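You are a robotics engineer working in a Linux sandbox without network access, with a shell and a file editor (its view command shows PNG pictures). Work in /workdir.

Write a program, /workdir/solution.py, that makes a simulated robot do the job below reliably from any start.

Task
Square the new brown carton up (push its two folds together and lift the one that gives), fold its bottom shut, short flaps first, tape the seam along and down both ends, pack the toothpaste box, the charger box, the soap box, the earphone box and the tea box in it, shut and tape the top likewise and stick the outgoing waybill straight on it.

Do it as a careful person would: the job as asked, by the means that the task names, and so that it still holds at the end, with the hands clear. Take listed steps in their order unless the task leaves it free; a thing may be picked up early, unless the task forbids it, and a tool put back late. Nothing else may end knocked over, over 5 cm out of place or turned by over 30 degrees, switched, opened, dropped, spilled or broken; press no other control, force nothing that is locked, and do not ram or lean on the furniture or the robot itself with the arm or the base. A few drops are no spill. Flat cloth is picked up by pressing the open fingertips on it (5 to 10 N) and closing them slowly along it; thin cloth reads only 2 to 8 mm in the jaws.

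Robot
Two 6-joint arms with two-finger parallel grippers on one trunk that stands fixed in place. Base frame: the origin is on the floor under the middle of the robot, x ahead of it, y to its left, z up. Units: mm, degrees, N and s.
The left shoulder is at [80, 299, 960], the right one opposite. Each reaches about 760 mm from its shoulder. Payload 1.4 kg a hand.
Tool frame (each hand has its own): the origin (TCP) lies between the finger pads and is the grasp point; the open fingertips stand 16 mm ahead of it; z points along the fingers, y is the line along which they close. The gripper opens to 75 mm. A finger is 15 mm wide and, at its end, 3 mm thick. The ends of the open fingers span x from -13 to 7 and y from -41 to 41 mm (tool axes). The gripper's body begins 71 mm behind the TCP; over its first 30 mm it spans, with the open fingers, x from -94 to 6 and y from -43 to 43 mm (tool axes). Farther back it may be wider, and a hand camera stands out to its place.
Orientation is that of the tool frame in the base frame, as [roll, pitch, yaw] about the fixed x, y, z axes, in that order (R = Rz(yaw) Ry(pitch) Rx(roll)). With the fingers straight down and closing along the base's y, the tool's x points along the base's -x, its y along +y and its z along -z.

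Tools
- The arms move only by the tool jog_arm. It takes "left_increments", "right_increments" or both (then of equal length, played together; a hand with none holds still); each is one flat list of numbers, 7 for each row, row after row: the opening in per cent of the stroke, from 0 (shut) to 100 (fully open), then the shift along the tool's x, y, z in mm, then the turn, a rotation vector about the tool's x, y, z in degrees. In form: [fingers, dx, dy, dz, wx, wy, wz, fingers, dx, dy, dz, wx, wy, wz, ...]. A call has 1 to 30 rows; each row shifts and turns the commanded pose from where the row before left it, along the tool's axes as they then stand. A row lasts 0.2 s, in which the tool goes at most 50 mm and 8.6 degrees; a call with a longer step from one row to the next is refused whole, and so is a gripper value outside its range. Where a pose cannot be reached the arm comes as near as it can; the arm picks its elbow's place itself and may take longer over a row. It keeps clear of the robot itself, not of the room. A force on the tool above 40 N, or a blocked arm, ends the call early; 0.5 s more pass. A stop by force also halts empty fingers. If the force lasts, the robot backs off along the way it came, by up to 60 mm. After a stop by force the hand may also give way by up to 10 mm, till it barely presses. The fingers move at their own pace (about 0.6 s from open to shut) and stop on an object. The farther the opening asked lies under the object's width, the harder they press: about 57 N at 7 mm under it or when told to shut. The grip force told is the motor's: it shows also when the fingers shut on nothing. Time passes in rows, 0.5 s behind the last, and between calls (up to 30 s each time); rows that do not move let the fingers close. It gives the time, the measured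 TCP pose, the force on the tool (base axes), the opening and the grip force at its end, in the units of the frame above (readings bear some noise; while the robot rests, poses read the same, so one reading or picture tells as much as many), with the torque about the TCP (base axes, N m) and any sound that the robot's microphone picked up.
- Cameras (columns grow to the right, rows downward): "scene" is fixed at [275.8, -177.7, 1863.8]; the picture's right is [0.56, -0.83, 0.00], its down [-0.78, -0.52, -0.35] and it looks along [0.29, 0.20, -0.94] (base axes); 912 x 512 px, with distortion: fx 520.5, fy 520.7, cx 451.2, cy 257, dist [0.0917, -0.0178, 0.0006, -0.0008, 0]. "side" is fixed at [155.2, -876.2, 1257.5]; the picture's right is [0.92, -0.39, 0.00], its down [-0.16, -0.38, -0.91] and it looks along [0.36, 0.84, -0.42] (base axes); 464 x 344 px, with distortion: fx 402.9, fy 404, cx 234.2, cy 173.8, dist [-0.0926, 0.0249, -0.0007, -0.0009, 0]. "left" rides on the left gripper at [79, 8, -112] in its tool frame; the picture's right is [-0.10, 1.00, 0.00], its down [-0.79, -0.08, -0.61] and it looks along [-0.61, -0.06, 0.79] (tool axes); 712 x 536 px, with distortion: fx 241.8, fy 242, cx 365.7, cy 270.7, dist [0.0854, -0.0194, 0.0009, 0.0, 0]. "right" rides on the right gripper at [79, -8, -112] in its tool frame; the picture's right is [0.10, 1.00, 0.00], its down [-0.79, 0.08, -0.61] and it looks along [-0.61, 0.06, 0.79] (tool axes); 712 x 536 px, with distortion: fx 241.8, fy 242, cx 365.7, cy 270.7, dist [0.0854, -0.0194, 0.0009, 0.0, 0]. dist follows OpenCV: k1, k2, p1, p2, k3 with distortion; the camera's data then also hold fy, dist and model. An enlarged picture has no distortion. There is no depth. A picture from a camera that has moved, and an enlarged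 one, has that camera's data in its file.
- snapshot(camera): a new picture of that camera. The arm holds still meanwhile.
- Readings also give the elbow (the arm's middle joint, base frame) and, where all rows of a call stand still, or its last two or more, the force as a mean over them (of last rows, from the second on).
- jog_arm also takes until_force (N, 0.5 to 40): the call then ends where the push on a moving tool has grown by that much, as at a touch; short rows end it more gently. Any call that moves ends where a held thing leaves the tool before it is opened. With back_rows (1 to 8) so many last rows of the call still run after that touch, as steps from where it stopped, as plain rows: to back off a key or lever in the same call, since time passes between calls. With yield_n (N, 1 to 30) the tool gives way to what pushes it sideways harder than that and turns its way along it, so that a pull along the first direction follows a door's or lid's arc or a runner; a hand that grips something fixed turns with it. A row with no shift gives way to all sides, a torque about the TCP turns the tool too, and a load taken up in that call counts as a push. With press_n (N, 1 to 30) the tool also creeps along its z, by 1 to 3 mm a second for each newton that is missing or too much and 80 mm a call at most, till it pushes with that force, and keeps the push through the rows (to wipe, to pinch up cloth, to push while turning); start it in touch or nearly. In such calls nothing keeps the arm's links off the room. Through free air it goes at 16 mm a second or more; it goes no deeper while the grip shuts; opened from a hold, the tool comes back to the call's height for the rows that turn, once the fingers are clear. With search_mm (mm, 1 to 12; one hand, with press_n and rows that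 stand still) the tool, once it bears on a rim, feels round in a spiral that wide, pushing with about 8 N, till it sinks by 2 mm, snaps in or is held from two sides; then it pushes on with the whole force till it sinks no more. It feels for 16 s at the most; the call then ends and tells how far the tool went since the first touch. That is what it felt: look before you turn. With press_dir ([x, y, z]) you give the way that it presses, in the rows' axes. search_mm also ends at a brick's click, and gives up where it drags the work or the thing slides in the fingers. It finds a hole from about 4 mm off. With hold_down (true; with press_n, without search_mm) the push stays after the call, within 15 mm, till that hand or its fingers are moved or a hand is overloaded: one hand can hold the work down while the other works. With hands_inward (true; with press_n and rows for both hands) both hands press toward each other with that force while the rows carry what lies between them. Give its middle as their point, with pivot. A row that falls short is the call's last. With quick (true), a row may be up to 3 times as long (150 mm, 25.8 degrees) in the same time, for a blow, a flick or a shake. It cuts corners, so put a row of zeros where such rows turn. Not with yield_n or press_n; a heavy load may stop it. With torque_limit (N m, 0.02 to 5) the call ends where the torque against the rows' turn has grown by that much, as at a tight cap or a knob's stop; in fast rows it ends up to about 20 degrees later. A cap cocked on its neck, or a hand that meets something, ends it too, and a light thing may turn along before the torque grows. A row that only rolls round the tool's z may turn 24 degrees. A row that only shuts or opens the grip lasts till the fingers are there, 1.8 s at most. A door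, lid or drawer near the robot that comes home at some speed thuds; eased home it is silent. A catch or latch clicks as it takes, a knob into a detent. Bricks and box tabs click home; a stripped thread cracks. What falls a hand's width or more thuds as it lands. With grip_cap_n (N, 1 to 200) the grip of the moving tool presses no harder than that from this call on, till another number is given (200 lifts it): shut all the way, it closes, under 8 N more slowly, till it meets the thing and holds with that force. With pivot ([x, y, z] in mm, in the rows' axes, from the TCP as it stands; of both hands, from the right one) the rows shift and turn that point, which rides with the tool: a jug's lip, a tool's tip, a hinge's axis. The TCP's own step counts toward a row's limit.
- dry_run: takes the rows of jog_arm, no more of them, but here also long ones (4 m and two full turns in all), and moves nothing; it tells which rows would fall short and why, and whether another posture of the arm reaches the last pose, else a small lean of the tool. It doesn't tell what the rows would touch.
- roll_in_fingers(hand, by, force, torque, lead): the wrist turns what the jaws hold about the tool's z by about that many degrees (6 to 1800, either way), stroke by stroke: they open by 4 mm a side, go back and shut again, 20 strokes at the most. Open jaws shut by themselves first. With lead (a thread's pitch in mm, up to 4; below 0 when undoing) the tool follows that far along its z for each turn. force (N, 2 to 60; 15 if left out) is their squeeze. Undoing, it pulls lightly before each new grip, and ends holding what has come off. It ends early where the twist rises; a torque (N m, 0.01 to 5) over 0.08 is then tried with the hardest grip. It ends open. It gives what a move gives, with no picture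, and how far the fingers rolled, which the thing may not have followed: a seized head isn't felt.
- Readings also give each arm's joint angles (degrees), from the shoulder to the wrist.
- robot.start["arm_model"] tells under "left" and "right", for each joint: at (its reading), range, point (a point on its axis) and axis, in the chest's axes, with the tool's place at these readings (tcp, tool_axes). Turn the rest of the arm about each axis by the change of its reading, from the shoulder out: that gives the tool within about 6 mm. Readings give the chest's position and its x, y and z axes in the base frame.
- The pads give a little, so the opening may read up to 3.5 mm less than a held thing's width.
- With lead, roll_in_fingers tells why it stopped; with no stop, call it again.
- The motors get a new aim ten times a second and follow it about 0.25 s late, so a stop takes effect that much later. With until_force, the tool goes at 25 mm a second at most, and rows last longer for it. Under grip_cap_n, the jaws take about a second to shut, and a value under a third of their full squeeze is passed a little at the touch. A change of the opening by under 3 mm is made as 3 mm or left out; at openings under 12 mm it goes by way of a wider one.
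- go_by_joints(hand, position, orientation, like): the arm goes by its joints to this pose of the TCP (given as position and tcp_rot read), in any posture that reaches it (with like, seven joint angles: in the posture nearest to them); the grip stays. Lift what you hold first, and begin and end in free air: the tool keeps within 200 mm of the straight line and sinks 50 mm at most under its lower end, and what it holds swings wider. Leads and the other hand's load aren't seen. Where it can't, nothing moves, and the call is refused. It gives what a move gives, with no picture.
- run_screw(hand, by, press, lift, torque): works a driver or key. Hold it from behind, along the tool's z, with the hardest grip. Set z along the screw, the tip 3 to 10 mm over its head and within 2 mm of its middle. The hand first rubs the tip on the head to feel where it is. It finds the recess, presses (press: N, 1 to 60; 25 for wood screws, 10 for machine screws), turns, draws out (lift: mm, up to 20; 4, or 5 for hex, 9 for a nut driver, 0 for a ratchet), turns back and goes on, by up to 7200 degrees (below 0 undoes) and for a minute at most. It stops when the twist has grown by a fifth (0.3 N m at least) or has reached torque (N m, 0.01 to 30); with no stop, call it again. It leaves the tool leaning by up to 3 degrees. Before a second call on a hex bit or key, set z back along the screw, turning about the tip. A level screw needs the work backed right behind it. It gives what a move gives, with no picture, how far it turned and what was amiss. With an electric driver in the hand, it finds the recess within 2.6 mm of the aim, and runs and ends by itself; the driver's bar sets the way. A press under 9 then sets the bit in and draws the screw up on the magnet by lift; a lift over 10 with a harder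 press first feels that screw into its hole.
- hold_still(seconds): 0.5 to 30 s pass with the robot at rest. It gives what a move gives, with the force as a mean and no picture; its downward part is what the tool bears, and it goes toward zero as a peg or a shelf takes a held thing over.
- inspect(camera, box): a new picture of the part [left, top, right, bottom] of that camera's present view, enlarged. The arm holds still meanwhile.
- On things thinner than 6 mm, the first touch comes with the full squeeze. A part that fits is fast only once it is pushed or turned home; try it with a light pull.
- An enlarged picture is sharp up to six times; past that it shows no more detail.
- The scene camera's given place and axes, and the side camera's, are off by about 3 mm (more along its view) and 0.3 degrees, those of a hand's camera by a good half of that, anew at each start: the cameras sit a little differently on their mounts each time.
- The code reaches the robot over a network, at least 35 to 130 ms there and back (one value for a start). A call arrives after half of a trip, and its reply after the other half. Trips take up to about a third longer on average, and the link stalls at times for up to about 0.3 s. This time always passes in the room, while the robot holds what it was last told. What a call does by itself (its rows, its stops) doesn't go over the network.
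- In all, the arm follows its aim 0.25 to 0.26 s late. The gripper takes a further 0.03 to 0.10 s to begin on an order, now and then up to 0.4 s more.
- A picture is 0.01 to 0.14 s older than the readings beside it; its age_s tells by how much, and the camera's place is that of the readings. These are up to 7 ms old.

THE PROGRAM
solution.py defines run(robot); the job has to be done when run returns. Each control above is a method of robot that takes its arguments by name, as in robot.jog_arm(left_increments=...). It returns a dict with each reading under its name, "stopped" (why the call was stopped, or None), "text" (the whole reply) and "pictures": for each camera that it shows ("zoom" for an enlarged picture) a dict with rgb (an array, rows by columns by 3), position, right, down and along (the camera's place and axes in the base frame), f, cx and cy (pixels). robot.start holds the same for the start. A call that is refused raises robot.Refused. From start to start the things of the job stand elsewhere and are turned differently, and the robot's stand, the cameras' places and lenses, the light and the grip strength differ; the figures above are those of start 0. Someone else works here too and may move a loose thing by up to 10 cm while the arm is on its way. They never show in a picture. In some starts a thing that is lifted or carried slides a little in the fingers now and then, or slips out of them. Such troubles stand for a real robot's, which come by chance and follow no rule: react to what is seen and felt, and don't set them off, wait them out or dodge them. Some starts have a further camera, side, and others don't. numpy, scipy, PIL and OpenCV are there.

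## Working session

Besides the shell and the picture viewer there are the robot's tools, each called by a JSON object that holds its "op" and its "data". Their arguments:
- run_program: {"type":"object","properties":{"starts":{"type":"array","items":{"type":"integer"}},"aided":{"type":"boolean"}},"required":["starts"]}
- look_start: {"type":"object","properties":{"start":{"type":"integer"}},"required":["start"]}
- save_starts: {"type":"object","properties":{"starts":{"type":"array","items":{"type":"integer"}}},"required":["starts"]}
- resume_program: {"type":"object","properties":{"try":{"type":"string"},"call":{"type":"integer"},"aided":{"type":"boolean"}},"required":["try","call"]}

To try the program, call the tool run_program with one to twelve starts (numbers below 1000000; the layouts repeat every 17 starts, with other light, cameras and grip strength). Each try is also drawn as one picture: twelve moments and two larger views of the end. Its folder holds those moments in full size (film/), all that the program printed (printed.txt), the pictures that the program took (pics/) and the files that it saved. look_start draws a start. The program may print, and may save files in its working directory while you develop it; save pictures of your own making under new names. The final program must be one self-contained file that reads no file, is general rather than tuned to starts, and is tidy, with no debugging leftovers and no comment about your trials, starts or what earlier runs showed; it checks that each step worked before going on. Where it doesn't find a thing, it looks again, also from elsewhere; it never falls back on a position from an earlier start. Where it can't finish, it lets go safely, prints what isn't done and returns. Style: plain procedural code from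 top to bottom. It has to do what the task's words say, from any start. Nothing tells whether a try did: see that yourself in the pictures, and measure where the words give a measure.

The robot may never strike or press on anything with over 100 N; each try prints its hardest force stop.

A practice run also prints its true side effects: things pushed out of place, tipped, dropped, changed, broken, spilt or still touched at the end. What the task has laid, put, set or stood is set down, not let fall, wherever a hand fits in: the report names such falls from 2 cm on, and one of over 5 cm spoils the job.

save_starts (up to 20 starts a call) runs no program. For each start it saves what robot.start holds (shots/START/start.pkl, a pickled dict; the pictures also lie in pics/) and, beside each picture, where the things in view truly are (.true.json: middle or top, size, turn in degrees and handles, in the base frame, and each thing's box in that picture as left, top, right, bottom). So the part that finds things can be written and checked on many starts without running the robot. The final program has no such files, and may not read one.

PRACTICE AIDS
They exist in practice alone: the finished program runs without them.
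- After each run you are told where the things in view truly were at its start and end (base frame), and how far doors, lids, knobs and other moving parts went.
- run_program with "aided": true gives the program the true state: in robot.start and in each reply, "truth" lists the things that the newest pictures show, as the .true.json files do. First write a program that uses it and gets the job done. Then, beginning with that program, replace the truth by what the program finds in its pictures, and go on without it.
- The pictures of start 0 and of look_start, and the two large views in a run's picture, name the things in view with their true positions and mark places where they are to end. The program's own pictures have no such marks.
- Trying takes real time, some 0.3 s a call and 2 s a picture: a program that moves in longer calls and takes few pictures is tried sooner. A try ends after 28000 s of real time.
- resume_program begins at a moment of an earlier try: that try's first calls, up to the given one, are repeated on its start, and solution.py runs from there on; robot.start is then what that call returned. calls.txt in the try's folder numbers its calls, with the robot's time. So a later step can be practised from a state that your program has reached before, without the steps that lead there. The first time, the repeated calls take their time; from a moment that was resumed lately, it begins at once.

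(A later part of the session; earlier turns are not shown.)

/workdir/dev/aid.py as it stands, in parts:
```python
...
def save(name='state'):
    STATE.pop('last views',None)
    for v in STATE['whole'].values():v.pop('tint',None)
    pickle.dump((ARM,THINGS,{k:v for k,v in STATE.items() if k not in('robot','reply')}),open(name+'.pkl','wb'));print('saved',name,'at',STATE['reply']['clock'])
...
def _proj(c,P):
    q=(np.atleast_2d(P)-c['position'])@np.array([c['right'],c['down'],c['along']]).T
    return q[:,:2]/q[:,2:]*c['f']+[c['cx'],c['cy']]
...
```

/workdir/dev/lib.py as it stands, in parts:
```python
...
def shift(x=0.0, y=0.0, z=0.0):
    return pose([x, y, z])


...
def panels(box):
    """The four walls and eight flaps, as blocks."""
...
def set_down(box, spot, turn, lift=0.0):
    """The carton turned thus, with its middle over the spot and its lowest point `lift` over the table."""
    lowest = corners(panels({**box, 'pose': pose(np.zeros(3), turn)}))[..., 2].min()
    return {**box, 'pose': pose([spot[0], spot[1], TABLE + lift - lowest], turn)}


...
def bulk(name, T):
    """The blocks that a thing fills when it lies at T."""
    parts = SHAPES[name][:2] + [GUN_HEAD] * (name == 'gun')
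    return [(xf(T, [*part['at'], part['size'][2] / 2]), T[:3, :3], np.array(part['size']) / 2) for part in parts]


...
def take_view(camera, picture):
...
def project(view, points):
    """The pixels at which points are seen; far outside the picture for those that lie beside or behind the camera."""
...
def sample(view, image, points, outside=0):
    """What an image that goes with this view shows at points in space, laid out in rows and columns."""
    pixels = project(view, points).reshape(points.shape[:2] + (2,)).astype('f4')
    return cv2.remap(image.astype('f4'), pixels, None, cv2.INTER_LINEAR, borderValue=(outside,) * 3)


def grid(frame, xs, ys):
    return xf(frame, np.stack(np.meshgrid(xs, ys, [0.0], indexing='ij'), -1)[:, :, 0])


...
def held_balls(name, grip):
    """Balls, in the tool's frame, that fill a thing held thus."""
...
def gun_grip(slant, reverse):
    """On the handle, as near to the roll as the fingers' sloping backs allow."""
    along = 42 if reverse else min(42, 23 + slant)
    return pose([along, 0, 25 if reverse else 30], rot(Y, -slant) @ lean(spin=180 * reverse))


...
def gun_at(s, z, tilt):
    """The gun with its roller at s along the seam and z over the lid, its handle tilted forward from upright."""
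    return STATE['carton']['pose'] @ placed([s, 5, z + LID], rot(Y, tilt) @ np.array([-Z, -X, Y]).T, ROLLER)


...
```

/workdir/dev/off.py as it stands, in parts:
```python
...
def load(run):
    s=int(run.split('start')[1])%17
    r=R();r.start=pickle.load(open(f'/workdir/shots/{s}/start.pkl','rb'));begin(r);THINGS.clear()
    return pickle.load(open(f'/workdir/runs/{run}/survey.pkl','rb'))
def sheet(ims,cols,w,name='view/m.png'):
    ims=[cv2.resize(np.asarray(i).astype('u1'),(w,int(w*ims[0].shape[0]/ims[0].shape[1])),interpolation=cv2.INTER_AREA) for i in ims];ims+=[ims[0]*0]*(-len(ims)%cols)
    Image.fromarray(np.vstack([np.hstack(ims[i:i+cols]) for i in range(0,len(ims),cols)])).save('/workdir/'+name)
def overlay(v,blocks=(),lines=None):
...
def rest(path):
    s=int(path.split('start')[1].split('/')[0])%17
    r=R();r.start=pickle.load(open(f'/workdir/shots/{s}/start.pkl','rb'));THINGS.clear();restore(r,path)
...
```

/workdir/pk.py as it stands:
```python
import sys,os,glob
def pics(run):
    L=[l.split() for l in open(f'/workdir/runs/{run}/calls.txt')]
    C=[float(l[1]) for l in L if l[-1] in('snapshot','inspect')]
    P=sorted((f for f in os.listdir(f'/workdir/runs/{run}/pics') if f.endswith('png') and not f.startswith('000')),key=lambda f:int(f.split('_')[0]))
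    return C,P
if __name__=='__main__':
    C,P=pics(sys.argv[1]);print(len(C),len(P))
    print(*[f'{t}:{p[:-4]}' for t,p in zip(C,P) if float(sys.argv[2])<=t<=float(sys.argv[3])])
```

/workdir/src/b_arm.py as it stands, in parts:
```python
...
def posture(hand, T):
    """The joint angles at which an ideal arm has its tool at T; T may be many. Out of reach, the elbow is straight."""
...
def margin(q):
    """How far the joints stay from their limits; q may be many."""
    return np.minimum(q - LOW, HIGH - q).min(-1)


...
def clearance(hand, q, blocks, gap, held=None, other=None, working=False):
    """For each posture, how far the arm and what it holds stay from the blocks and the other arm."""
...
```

```bash
cd /workdir && python - <<'E'
import json,glob,numpy as np
seen={}
for f in glob.glob('runs/*/pics/000_scene.json')+glob.glob('shots/*/pics/000_scene.json'):
    k=f.split('/')[1].split('start')[-1]
    if k not in seen:
        j=json.load(open(f))
        if 'position' in j:seen[k]=np.round(j['position']).astype(int)
print(*[(int(k),*v.tolist()) for k,v in sorted(seen.items(),key=lambda kv:(int(kv[0])%17,int(kv[0])))])
E
cat > e12.py <<'E'
import sys; sys.path.insert(0,'/workdir/dev')
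from off import *
import json,pk,glob
ims=[]
for run,st in [('113_start42',9),('113_start44',9),('113_start45',9),('113_start45',20),('113_start46',9),('113_start47',9),('113_start47',20),('113_start48',9),('113_start48',20),('113_start49',9),('113_start49',20),('113_start57',9)]:
    t=float([l for l in open(f'runs/{run}/log.txt') if l.startswith(f'saved s{st} ')][0].split()[-1])
    rest(f'{run}/s{st}');C,P=pk.pics(run)
    c=[p for tt,p in zip(C,P) if tt<=t+0.01 and 'zoom' in p]
    for p in c[::-1]:
        j=json.load(open(f'runs/{run}/pics/{p[:-4]}.json'))
        if j['position'][2]>1500:break
    v=take_view('scene',{**j,'rgb':np.array(Image.open(f'runs/{run}/pics/{p}').convert('RGB'))})
    F=STATE['carton']['pose']@shift(z=LID)
    im=sample(v,v['rgb'],grid(F,np.arange(-130,130,.5),np.arange(-90,90,.5))).transpose(1,0,2).copy();im[180,::6]=[0,0,255];ims.append(im)
sheet(ims,4,400)
E
python e12.py
```

```text
(0, 276, -178, 1864) (34, 180, 201, 2192) (1, 182, 284, 1822) (18, 308, 403, 1815) (35, 233, 265, 1842) (2, 326, 66, 1889) (19, 36, 195, 2163) (36, 320, -124, 1874) (3, 195, 87, 1877) (20, 6, 220, 2174) (37, 98, 168, 1840) (4, 612, -30, 1877) (21, 704, 77, 1851) (38, 418, 104, 1899) (5, 549, 143, 2205) (39, -57, 352, 2119) (6, 58, 76, 2253) (23, 307, 292, 1902) (40, 209, -347, 1882) (57, 155, 294, 2243) (7, 59, 150, 1843) (24, 147, 245, 1848) (41, 170, 73, 1882) (8, 157, 401, 1823) (25, 203, -2, 1886) (42, 368, 264, 1886) (9, -33, -77, 1831) (43, -60, 369, 2144) (10, 168, 194, 2206) (27, 115, 140, 2200) (44, 168, 183, 2208) (11, 712, 66, 2214) (28, 227, 339, 1835) (45, 10, -16, 1832) (12, 497, -47, 1884) (29, 175, -139, 1864) (46, 477, 67, 1879) (13, 43, 359, 2168) (30, 163, 151, 2236) (47, -68, 179, 2165) (14, 50, 104, 2218) (31, 195, 288, 1862) (48, 174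, 155, 1883) (15, 127, 285, 1834) (32, 200, 260, 1858) (49, 514, 112, 1895) (16, 295, 243, 1839) (33, 301, 321, 1819) (50, 252, 273, 1822)
```

View /workdir/view/m.png

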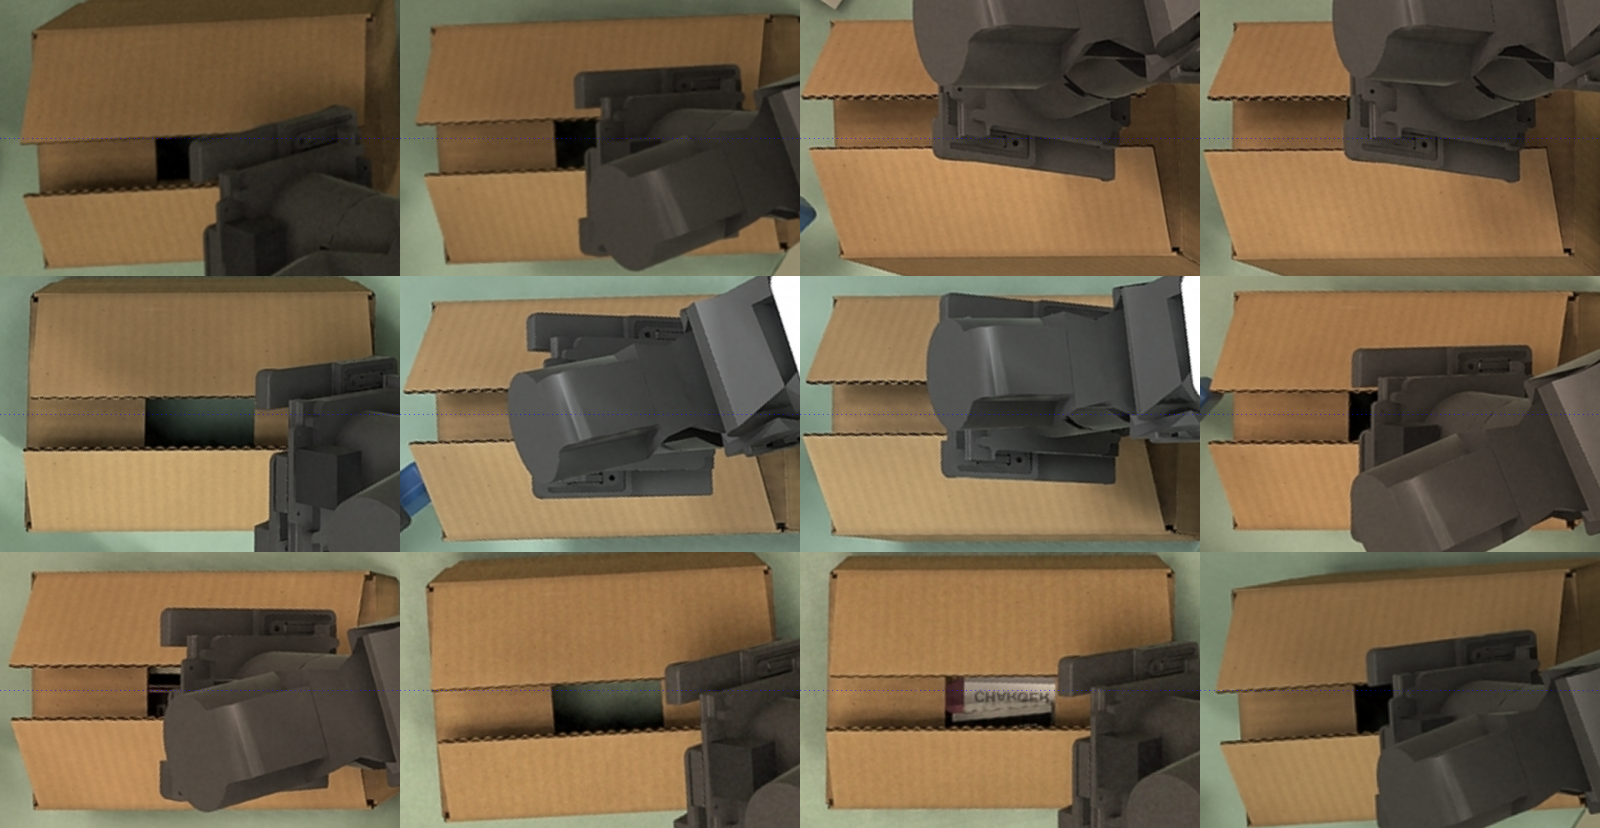

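```bash
cd /workdir && sed -i 's/tt<=t+0.01/tt<=t+0.3/' e12.py && python e12.py
```

```text
(no output)
```

View /workdir/view/m.png

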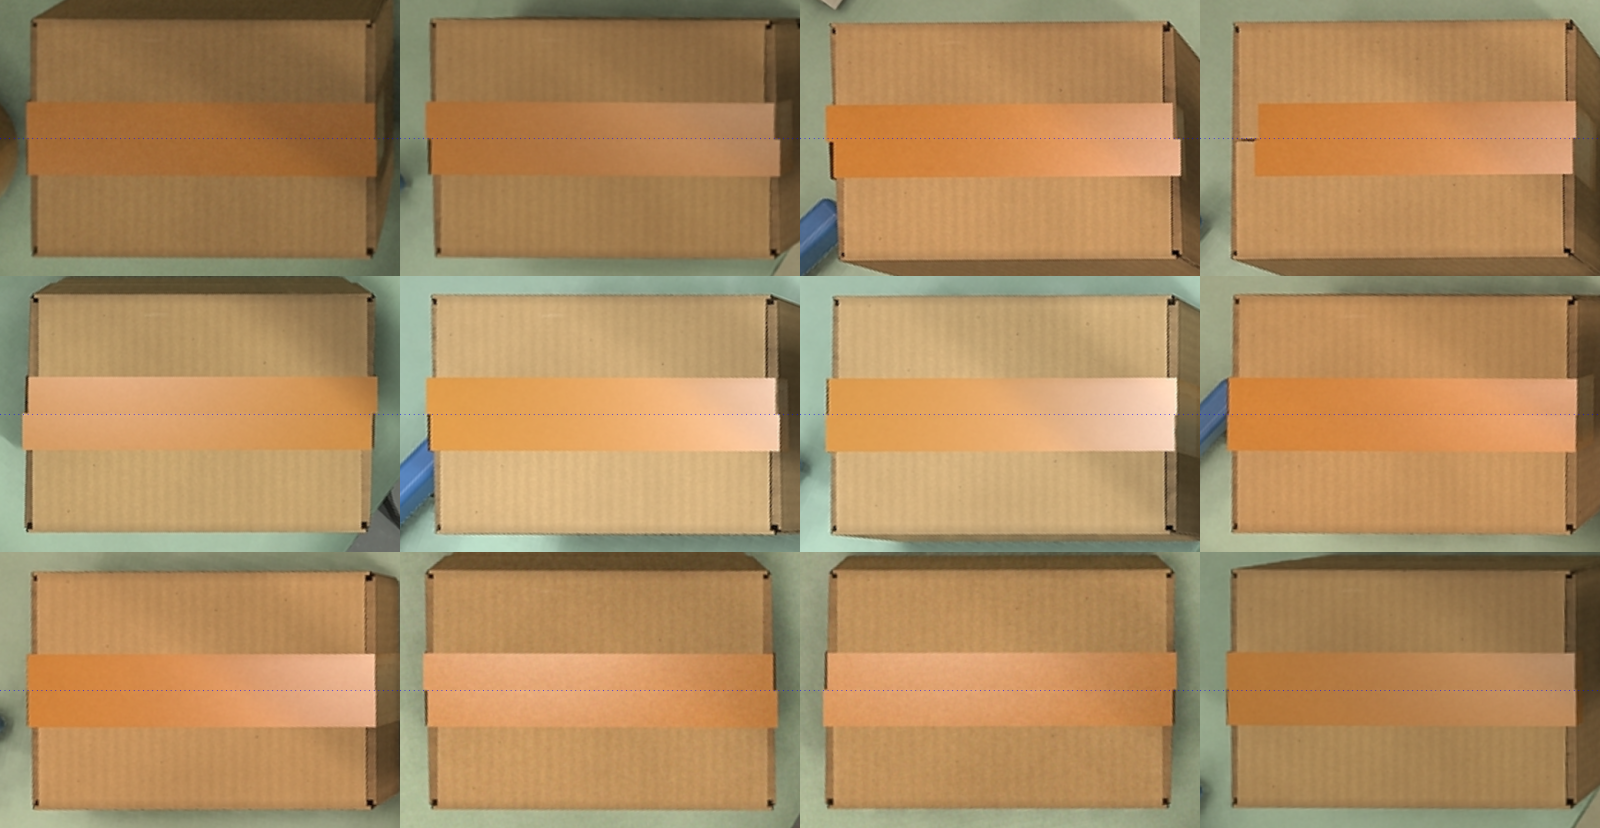

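```bash
cd /workdir && python - <<'E'
import re,glob
for f in sorted(glob.glob('runs/113_*/log.txt')):
    out=[];cur=[]
    for l in open(f):
        if l.startswith('STEP') and cur: out.append(cur);cur=[]
        if l.startswith('  roll'):
            m=re.match(r'  roll \[ *(-?\d+)\. +(-?\d+)\. +(-?\d+)\.\] (-?\d+)(.*)',l)
            s=m.group(5).strip()
            cur.append(f"{m.group(1)}/{m.group(3)}"+('*' if s=='rip' else '('+s+')' if s else ''))
    if cur:out.append(cur)
    for c in out:print(f[14:16],' '.join(c[2:]))
E
```

```text
42 -120/-50* -120/-33* -121/-17 -120/3 -113/9 -102/13 -101/14 -96/11* -95/9 -82/9* -52/9* -31/9* -4/9* 22/9* 42/9* 69/9* 94/9* 120/5* 124/3 130/7 139/-1 139/-13 130/-9 124/-11 123/-11 123/-23* 123/-40* 118/-55 118/-62 123/-61 151/-55 187/-25 201/9(snap) 202/44
42 -121/-49* -121/-34* -122/-14* -120/5 -114/11 -103/13 -100/12* -97/10 -88/10* -56/10* -31/10* -137/-51 -125/-49 -122/-49* -122/-35* -123/-15* -123/2 -108/13 -99/12 -98/11* -97/10 -87/9* -58/9* -31/9* -142/-50 -125/-49 -121/-49* -122/-34* -123/-16* -123/0 -105/12 -98/12 -96/11* -96/9 -88/9* -58/9* -31/9* -139/-48 -124/-48 -121/-50* -121/-33* -122/-14* -122/3 -114/11 -101/13 -98/12* -97/10 -88/10* -58/10* -31/10*
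43 -121/-50 -121/-34 -122/-17 -123/2 -115/11 -110/15 -98/16 -95/14 -93/12 -80/12 -55/12 -31/13 -8/13 18/13 44/13 70/12 93/12 110/15 121/11 138/9 144/0 142/-13 131/-11 123/-12 120/-12 120/-23 120/-40 120/-51 121/-61 127/-62 152/-56 186/-27 200/7 201/42
44 -121/-49 -121/-35* -122/-16 -123/-2 -118/11 -112/16 -98/17 -97/15* -93/14 -80/14* -55/14* -30/14* -8/14* 21/14* 40/13* 68/13* 95/13* 112/15* 120/13 135/11 140/-2 139/-13 130/-14 126/-12 124/-12* 124/-21* 122/-41* 121/-50 121/-62 126/-62 151/-55 186/-25 202/9(snap) 202/43
45 -124/-51* -123/-35* -124/-16 -122/2* -111/11 -103/12 -99/10* -98/8 -85/8* -57/8* -33/8* -5/7* 19/7* 43/6(rip, rip) 69/6* 97/6* 111/7 118/5 133/7 140/1 137/-12 130/-14 123/-11 121/-11* 121/-11 121/-13 121/-15 123/-19 128/-17 153/-59 187/-28 202/6 201/42(snap)
45 -124/-48* -124/-33 -125/-16 -122/3 -109/11 -102/11 -101/9 -100/8 -92/7 -59/7(snap, rip) -35/7* -5/7* 15/6* 43/5* 70/5* 93/5* 112/5* 126/-6 137/-2 142/-5 142/-13 130/-17 124/-15 121/-14* 121/-22 122/-37* 122/-51* 122/-63(snap, rip) 129/-66 151/-59 186/-29 201/6(snap) 201/40
46 -124/-48* -125/-36* -125/-15* -122/2 -113/9 -106/10 -103/9* -100/7 -86/7* -57/7* -35/7* -9/7* 20/7* 40/7* 66/7* 97/7* 122/-1 122/-1 130/4 137/-1 136/-11 127/-11 122/-12 120/-11* 120/-23* 120/-39 120/-51* 120/-64 126/-63 152/-55 186/-26 201/9(snap) 201/46
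47 -123/-47* -123/-37* -124/-19* -123/-1 -114/9 -102/10 -100/9* -98/8 -85/8* -57/7* -33/7* -6/7* 19/8* 43/7(rip, rip) 68/7* 95/8* 123/-4 120/1 127/6 136/-2 137/-11 129/-10 122/-10 116/-9* 116/-9 116/-10 118/-12 120/-17 125/-15 152/-55 186/-26 203/9 203/43(snap)
47 -125/-48* -125/-35* -126/-16* -124/1 -115/9 -105/11 -102/9* -101/8 -89/8* -59/8* -35/8* -5/7* 15/7* 40/7* 66/7* 95/7* 126/-5 125/-10 128/0 138/-5 139/-14 128/-15 121/-13* 119/-13 119/-20 119/-38* 120/-51* 120/-65(snap, rip) 128/-63 148/-57 184/-28 198/6(snap) 198/42
48 -127/-48* -128/-35* -129/-15 -124/5* -120/8 -109/12 -105/13 -100/11* -97/10* -87/11 -58/11* -37/11* -10/12* 17/13* 40/13* 69/13* 96/14* 123/-3 118/7 126/11 137/-1 136/-10 128/-10 118/-10 116/-10* 117/-25 117/-39* 117/-54 118/-64 125/-64 150/-56 184/-26 201/9(snap) 200/42
48 -129/-48* -129/-35* -131/-15* -131/-0 -123/10 -108/13 -107/15 -103/12* -100/11 -87/11* -61/12* -37/12* -8/13* 15/13* 43/13* 69/14* 96/15* 123/0 120/3 127/13 135/1 136/-11 127/-15 120/-13* 118/-13 118/-24* 119/-39* 119/-54(snap, rip) 119/-63* 125/-65 151/-55 186/-26 201/9(snap) 198/43
49 -120/-50* -120/-34* -121/-14 -122/1* -115/9 -107/13 -101/17 -96/11* -93/10 -80/10* -53/10* -29/10* -6/10* 21/9* 43/9(rip, rip) 72/9* 96/9* 110/11 119/8 134/10 141/1 140/-12 129/-14 122/-11* 118/-11 117/-20* 117/-37* 115/-55 115/-61 120/-61 149/-55 185/-26 200/10(snap) 202/45
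49 -121/-48* -122/-34* -123/-18* -123/-0 -114/10 -102/13 -98/11* -96/10 -84/9* -54/9* -31/9* -4/9* 22/8* 41/8* 66/8* 96/8* 112/9 127/-5 136/6 139/-4 140/-14 132/-14 122/-12* 120/-11 120/-21* 120/-40* 120/-53(snap, rip) 120/-64* 129/-65 153/-54 189/-24 203/10(snap) 203/44
50 -121/-53 -120/-38* -121/-15 -122/3 -105/18 -96/19 -97/18* -97/16 -89/16 -57/16* -32/15*
57 -122/-49* -121/-34* -122/-16* -122/0 -112/11 -103/13 -101/12* -99/10 -84/10* -56/9* -31/9* -5/8* 22/8* 41/7* 69/7* 95/6* 112/7* 122/3 135/1 141/-3 140/-13 130/-13 128/-12 119/-11* 119/-11 120/-13 121/-16 123/-21 133/-58 153/-56 188/-27 203/9 203/43(snap)
```

```bash
cd /workdir; cat > e13.py <<'E'
import sys; sys.path.insert(0,'/workdir/dev')
from off import *
V,G,box,tb,g,arm,se,tc=pickle.load(open('runs/117_start43/a.pkl','rb'))
rest('113_start43/gun')
for site in [(405,-50,141),(393,-57,148),(420,-50,141),(440,-50,141),(420,-70,135),(440,-80,135),(440,-80,141),(420,-30,135)]:
    STATE['carton']=set_down(STATE['carton'],site[:2],rot(Z,site[2]))
    print(site)
    for slant in (0,10,20,25):
        grip=gun_grip(slant,True);o=[]
        for at in [(-160,-50,0),(-125,0,0)]+[(126,z,t) for t in (54,62,70,78) for z in (-14,-60)]:
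            T=gun_at(*at)@grip;q=posture('right',T)
            o.append('%d(J%d)/%d'%(margin(q),1+np.argmin(np.minimum(q-LOW,HIGH-q)),clearance('right',q,ROOM,22,held_balls('gun',grip))[0]))
        print('  ',slant,*o)
E
python e13.py; grep -h "hold the gun" runs/113_*/log.txt | head -20 | tr '\n' ' '
```

```text
(405, -50, 141)
   0 36(J5)/45 40(J5)/49 32(J3)/41 26(J4)/41 32(J3)/25 20(J4)/25 26(J4)/11 14(J4)/11 19(J4)/0 8(J4)/0
   10 38(J5)/46 42(J5)/49 40(J3)/29 35(J3)/29 37(J5)/11 35(J4)/11 34(J5)/0 26(J4)/0 28(J4)/-5 17(J4)/-5
   20 43(J5)/45 46(J5)/48 33(J5)/24 33(J5)/24 28(J5)/11 28(J5)/11 24(J5)/-2 24(J5)/-2 21(J5)/-11 21(J5)/-11
   25 45(J5)/44 48(J5)/46 29(J5)/25 29(J5)/25 24(J5)/8 24(J5)/8 20(J5)/-5 20(J5)/-5 16(J5)/-15 16(J5)/-15
(393, -57, 148)
   0 29(J5)/44 32(J5)/48 22(J3)/26 16(J3)/26 21(J3)/7 16(J4)/7 21(J3)/-7 8(J4)/-7 14(J4)/-18 0(J4)/-18
   10 32(J5)/44 34(J5)/48 30(J3)/11 24(J3)/11 29(J3)/-8 24(J3)/-8 28(J3)/-24 21(J4)/-24 23(J4)/-36 10(J4)/-36
   20 37(J5)/43 39(J5)/46 35(J5)/1 33(J3)/1 30(J5)/-20 30(J5)/-20 26(J5)/-37 26(J5)/-37 23(J5)/-46 23(J5)/-46
   25 40(J5)/42 42(J5)/44 32(J5)/-2 32(J5)/-2 26(J5)/-24 26(J5)/-24 21(J5)/-40 21(J5)/-40 18(J5)/-35 18(J5)/-35
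(420, -50, 141)
   0 36(J5)/44 39(J5)/48 32(J3)/49 26(J4)/48 32(J3)/40 20(J4)/40 25(J4)/26 13(J4)/26 19(J4)/15 7(J4)/15
   10 38(J5)/45 41(J5)/48 40(J3)/44 35(J3)/44 39(J5)/26 34(J4)/26 36(J5)/14 26(J4)/14 27(J4)/7 17(J4)/7
   20 43(J5)/43 46(J5)/46 35(J5)/38 35(J5)/38 30(J5)/23 30(J5)/23 26(J5)/10 26(J5)/10 23(J5)/0 23(J5)/0
   25 45(J5)/43 46(J3)/44 32(J5)/37 32(J5)/37 26(J5)/21 26(J5)/21 22(J5)/7 22(J5)/7 18(J5)/-2 18(J5)/-2
(440, -50, 141)
   0 36(J5)/42 39(J5)/46 32(J3)/49 26(J4)/48 32(J3)/48 20(J4)/44 26(J4)/45 14(J4)/41 19(J4)/35 7(J4)/35
   10 38(J5)/43 41(J5)/46 41(J3)/49 35(J3)/48 40(J3)/45 34(J4)/44 36(J4)/33 25(J4)/33 27(J4)/25 16(J4)/25
   20 42(J5)/42 45(J5)/44 38(J5)/49 38(J5)/47 33(J5)/39 33(J5)/39 29(J5)/26 29(J5)/26 26(J5)/16 26(J5)/16
   25 44(J3)/41 40(J3)/42 34(J5)/48 34(J5)/47 29(J5)/36 29(J5)/36 24(J5)/23 24(J5)/23 21(J5)/13 21(J5)/13
(420, -70, 135)
   0 39(J5)/46 42(J5)/49 35(J3)/49 27(J4)/47 33(J4)/47 21(J4)/43 27(J4)/36 16(J4)/36 20(J4)/29 10(J4)/29
   10 41(J5)/47 44(J5)/49 39(J5)/49 39(J3)/47 35(J5)/39 35(J5)/39 32(J5)/28 29(J4)/28 30(J4)/20 20(J4)/20
   20 45(J5)/46 48(J5)/48 31(J5)/47 31(J5)/46 26(J5)/34 26(J5)/34 23(J5)/22 23(J5)/22 20(J5)/13 20(J5)/13
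   25 47(J5)/45 51(J5)/47 28(J5)/46 28(J5)/45 23(J5)/33 23(J5)/33 19(J5)/22 19(J5)/22 15(J5)/14 15(J5)/14
(440, -80, 135)
   0 37(J5)/44 41(J5)/48 34(J3)/49 26(J4)/47 33(J4)/48 20(J4)/44 26(J4)/45 14(J4)/41 19(J4)/42 9(J4)/35
   10 39(J5)/45 43(J5)/48 42(J3)/49 37(J3)/48 38(J5)/47 35(J4)/44 36(J5)/44 27(J4)/41 28(J4)/35 18(J4)/36
   20 44(J5)/44 47(J5)/47 34(J5)/48 34(J5)/47 29(J5)/46 29(J5)/43 25(J5)/38 25(J5)/38 23(J5)/30 23(J5)/30
   25 46(J5)/43 48(J3)/45 31(J5)/48 31(J5)/46 26(J5)/45 26(J5)/43 21(J5)/37 21(J5)/37 18(J5)/29 18(J5)/29
(440, -80, 141)
   0 32(J5)/42 35(J5)/46 26(J3)/49 21(J3)/49 25(J3)/49 18(J4)/47 24(J4)/46 10(J4)/43 16(J4)/35 3(J4)/35
   10 34(J5)/43 37(J5)/46 34(J3)/49 28(J3)/49 33(J3)/46 28(J3)/46 32(J3)/31 22(J4)/31 24(J4)/20 12(J4)/20
   20 39(J5)/42 42(J5)/44 38(J5)/49 37(J3)/49 33(J5)/37 33(J5)/37 29(J5)/23 29(J5)/23 26(J5)/14 24(J4)/14
   25 42(J5)/41 39(J3)/42 35(J5)/49 35(J5)/49 29(J5)/36 29(J5)/36 24(J5)/24 24(J5)/24 21(J5)/14 21(J5)/14
(420, -30, 135)
   0 45(J5)/47 49(J5)/49 40(J4)/47 30(J4)/43 36(J4)/44 25(J4)/41 30(J4)/37 21(J4)/31 25(J4)/19 16(J4)/18
   10 46(J5)/47 50(J5)/49 38(J5)/46 38(J5)/43 35(J5)/38 35(J5)/38 32(J5)/28 32(J5)/28 31(J5)/19 26(J4)/18
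   20 50(J5)/46 54(J5)/48 31(J5)/44 31(J5)/43 26(J5)/34 26(J5)/29 23(J5)/20 23(J5)/16 20(J5)/8 20(J5)/8
   25 52(J5)/45 54(J3)/47 28(J5)/43 28(J5)/42 23(J5)/33 23(J5)/21 19(J5)/14 19(J5)/7 16(J5)/0 16(J5)/0
hold the gun 15 0 hold the gun 21 5 hold the gun 21 5 hold the gun 22 5 hold the gun 21 5 hold the gun 10 0 hold the gun -82 5 again: no room to hold the gun hold the gun -82 5 again: no room to hold the gun Stopped: no room to hold the gun. Not done: tape the bottom; lay the carton on its side; stand it on its bottom; pack the toothpaste box; pack the charger box; pack the soap box; pack the earphone box; pack the tea box; fold the left top flap; fold the right top flap; fold the long top flaps; tape the top; put the tape gun back; stick the waybill on hold the gun 21 0 hold the gun 23 0 hold the gun 20 4 hold the gun 17 0 hold the gun 18 0 hold the gun 20 3 hold the gun 6 0 hold the gun 10 2 hold the gun 36 0 
```

```bash
cd /workdir && ls runs/113_start48/film | head -20; python pk.py 113_start48 1480 1700 | cut -c1-900
```

```text
00_0s.png
01_880s.png
02_1204s.png
03_1264s.png
04_1316s.png
05_1325s.png
06_1364s.png
07_1455s.png
08_1504s.png
09_1518s.png
10_1552s.png
11_1700s.png
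462 462
1489.2:1248_zoom 1489.4:1249_scene 1489.5:1250_side 1498.6:1256_zoom 1502.5:1259_scene 1502.6:1260_side 1504.1:1262_scene 1504.2:1263_side 1505.6:1265_scene 1505.7:1266_side 1507.2:1268_scene 1507.3:1269_side 1508.7:1271_scene 1508.8:1272_side 1517.9:1277_zoom 1518.2:1278_scene 1518.3:1279_side 1528.0:1286_zoom 1531.3:1289_scene 1531.4:1290_side 1539.8:1294_zoom 1540.0:1295_scene 1540.1:1296_side 1544.2:1299_right 1551.4:1302_right 1551.5:1303_scene 1556.1:1308_right 1563.3:1316_right 1583.9:1327_right 1593.9:1332_zoom 1613.1:1344_zoom 1616.3:1349_zoom 1617.4:1351_zoom 1699.8:1390_zoom 1700.0:1391_scene
```

```bash
cd /workdir && cat > e14.py <<'E'
import sys; sys.path.insert(0,'/workdir/dev')
from off import *
import json,pk,glob
ims=[]
for run,st in [('113_start45',9),('113_start45',20),('113_start47',9),('113_start47',20),('113_start48',9),('113_start48',20),('113_start49',9),('113_start49',20),('113_start57',9)]:
    t=float([l for l in open(f'runs/{run}/log.txt') if l.startswith(f'saved s{st} ')][0].split()[-1])
    rest(f'{run}/s{st}');C,P=pk.pics(run)
    c=[p for tt,p in zip(C,P) if t-1<tt<=t+1 and 'side' in p]
    if not c:continue
    p=c[-1];j=json.load(open(f'runs/{run}/pics/{p[:-4]}.json'))
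    rgb=np.array(Image.open(f'runs/{run}/pics/{p}').convert('RGB'))
    import aid
    u=aid._proj({k:np.array(v) for k,v in j.items() if k in('position','right','down','along','f','cx','cy')},STATE['carton']['pose'][:3,3])[0].astype(int)
    im=np.pad(rgb,((200,200),(200,200),(0,0)))[u[1]+130:u[1]+270,u[0]+110:u[0]+290]
    im=cv2.resize(im,None,fx=3,fy=3,interpolation=cv2.INTER_CUBIC);cv2.putText(im,run[-2:]+' s%d'%st,(5,25),0,.8,(255,0,0),2);ims.append(im)
sheet(ims,4,450)
E
python e14.py
```

```text
(no output)
```

View /workdir/view/m.png

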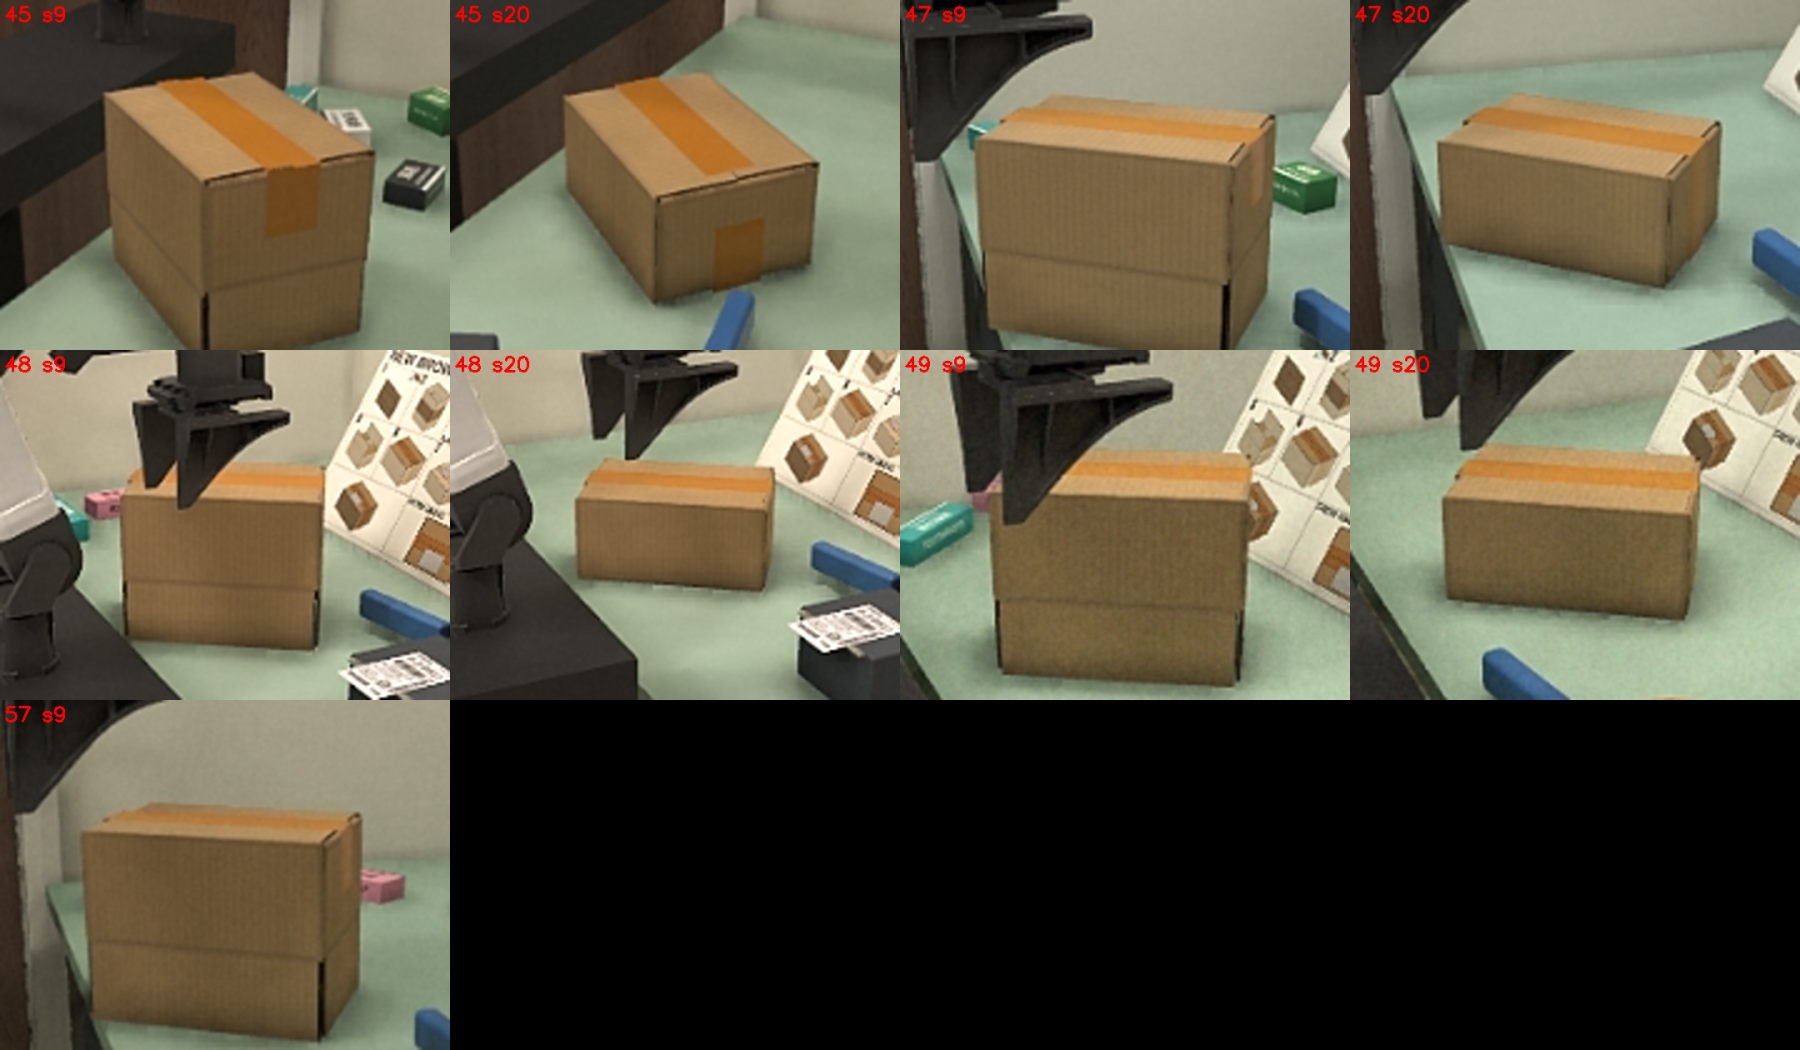

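```bash
cd /workdir && cat > e13.py <<'E'
import sys; sys.path.insert(0,'/workdir/dev')
from off import *
V,G,box,tb,g,arm,se,tc=pickle.load(open('runs/117_start43/b.pkl','rb'))
rest('113_start43/gun');print(ARM['right']['errors'].round(1),STATE['scene error'].round(1), STATE['gun'][:3,3])
ims=[]
for k in('scene','right'):
    v=V[k];im=overlay(v,bulk('gun',G)[:1]+panels(STATE['carton'])[:2])
    for z,r,c in((52,54,(124.5,27.4)),(54,38,(124.5,27.4)),(4,12,(230,-34)),(52,12,(230,-34))):
        u=project(v,xf(G,[[c[0]+r*cos(a),c[1]+r*sin(a),z] for a in range(0,361,10)]))
        u=u[(np.abs(u)<3000).all(1)]
        if len(u):cv2.polylines(im,[u.astype('i4')],False,(255,0,0),1,cv2.LINE_AA)
    ims.append(cv2.resize(im,(900,int(900*im.shape[0]/im.shape[1]))))
H=max(i.shape[0] for i in ims);Image.fromarray(np.hstack([np.pad(i,((0,H-i.shape[0]),(0,0),(0,0))) for i in ims])).save('view/m.png')
E
python e13.py; grep -n "STEP 8" -A14 runs/113_start43/log.txt | cut -c1-150; grep "pick<take_gun\|reach_round<pick<take_gun" runs/113_start43/trace.txt | head -14
```

```text
[-1.3 -0.   1.6  2.   1.1 -0.2  0.9  1.6 -2.2 -3.   0.6  2.6] [-0.3 -1.2 -0.5 -0.2  0.1 -0.4] [42.  0. 25.]
138:STEP 8 tape the bottom
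139-  near gun 0.6 [-5. -2.] 1
140-hold the gun 10 0
141-  near gun 0.5 [0. 0.] 0
142-  alike 0.92 562.0
143-  alike 0.89 478.0
144-  gap 22.0 [-1.1 -1.4 -0.6]
145-hold the seam 71 45
146-  outline 160 0.98
147-held th 90.1 [393 -58 875] az 148 xz 0 Z [  0   0 100] fl [91 90 90 90] [-12   7 -11] [-1 -2  3] give 115 24
148-saved gun at 611.0
149-  roll [-141.    6.  -52.] 0
150-  roll [-125.    6.  -51.] 0
151-  roll [-121.    6.  -50.] 0
152-  roll [-121.    5.  -34.] 0
587.2 travel<pick<take_gun r at [ 295 -276  843] off [ 0  0 -1] give 1 F [4 0 0] gap 68.0
599.9 fingers<pick<take_gun r at [ 294 -277  758] off [-1 -1 -1] give 2 F [-1  2  4] gap 22.0
601.6 follow<pick<take_gun r at [ 293 -279  829] off [-2 -3  0] give 25 F [ 0  1 -8] gap 22.0
```

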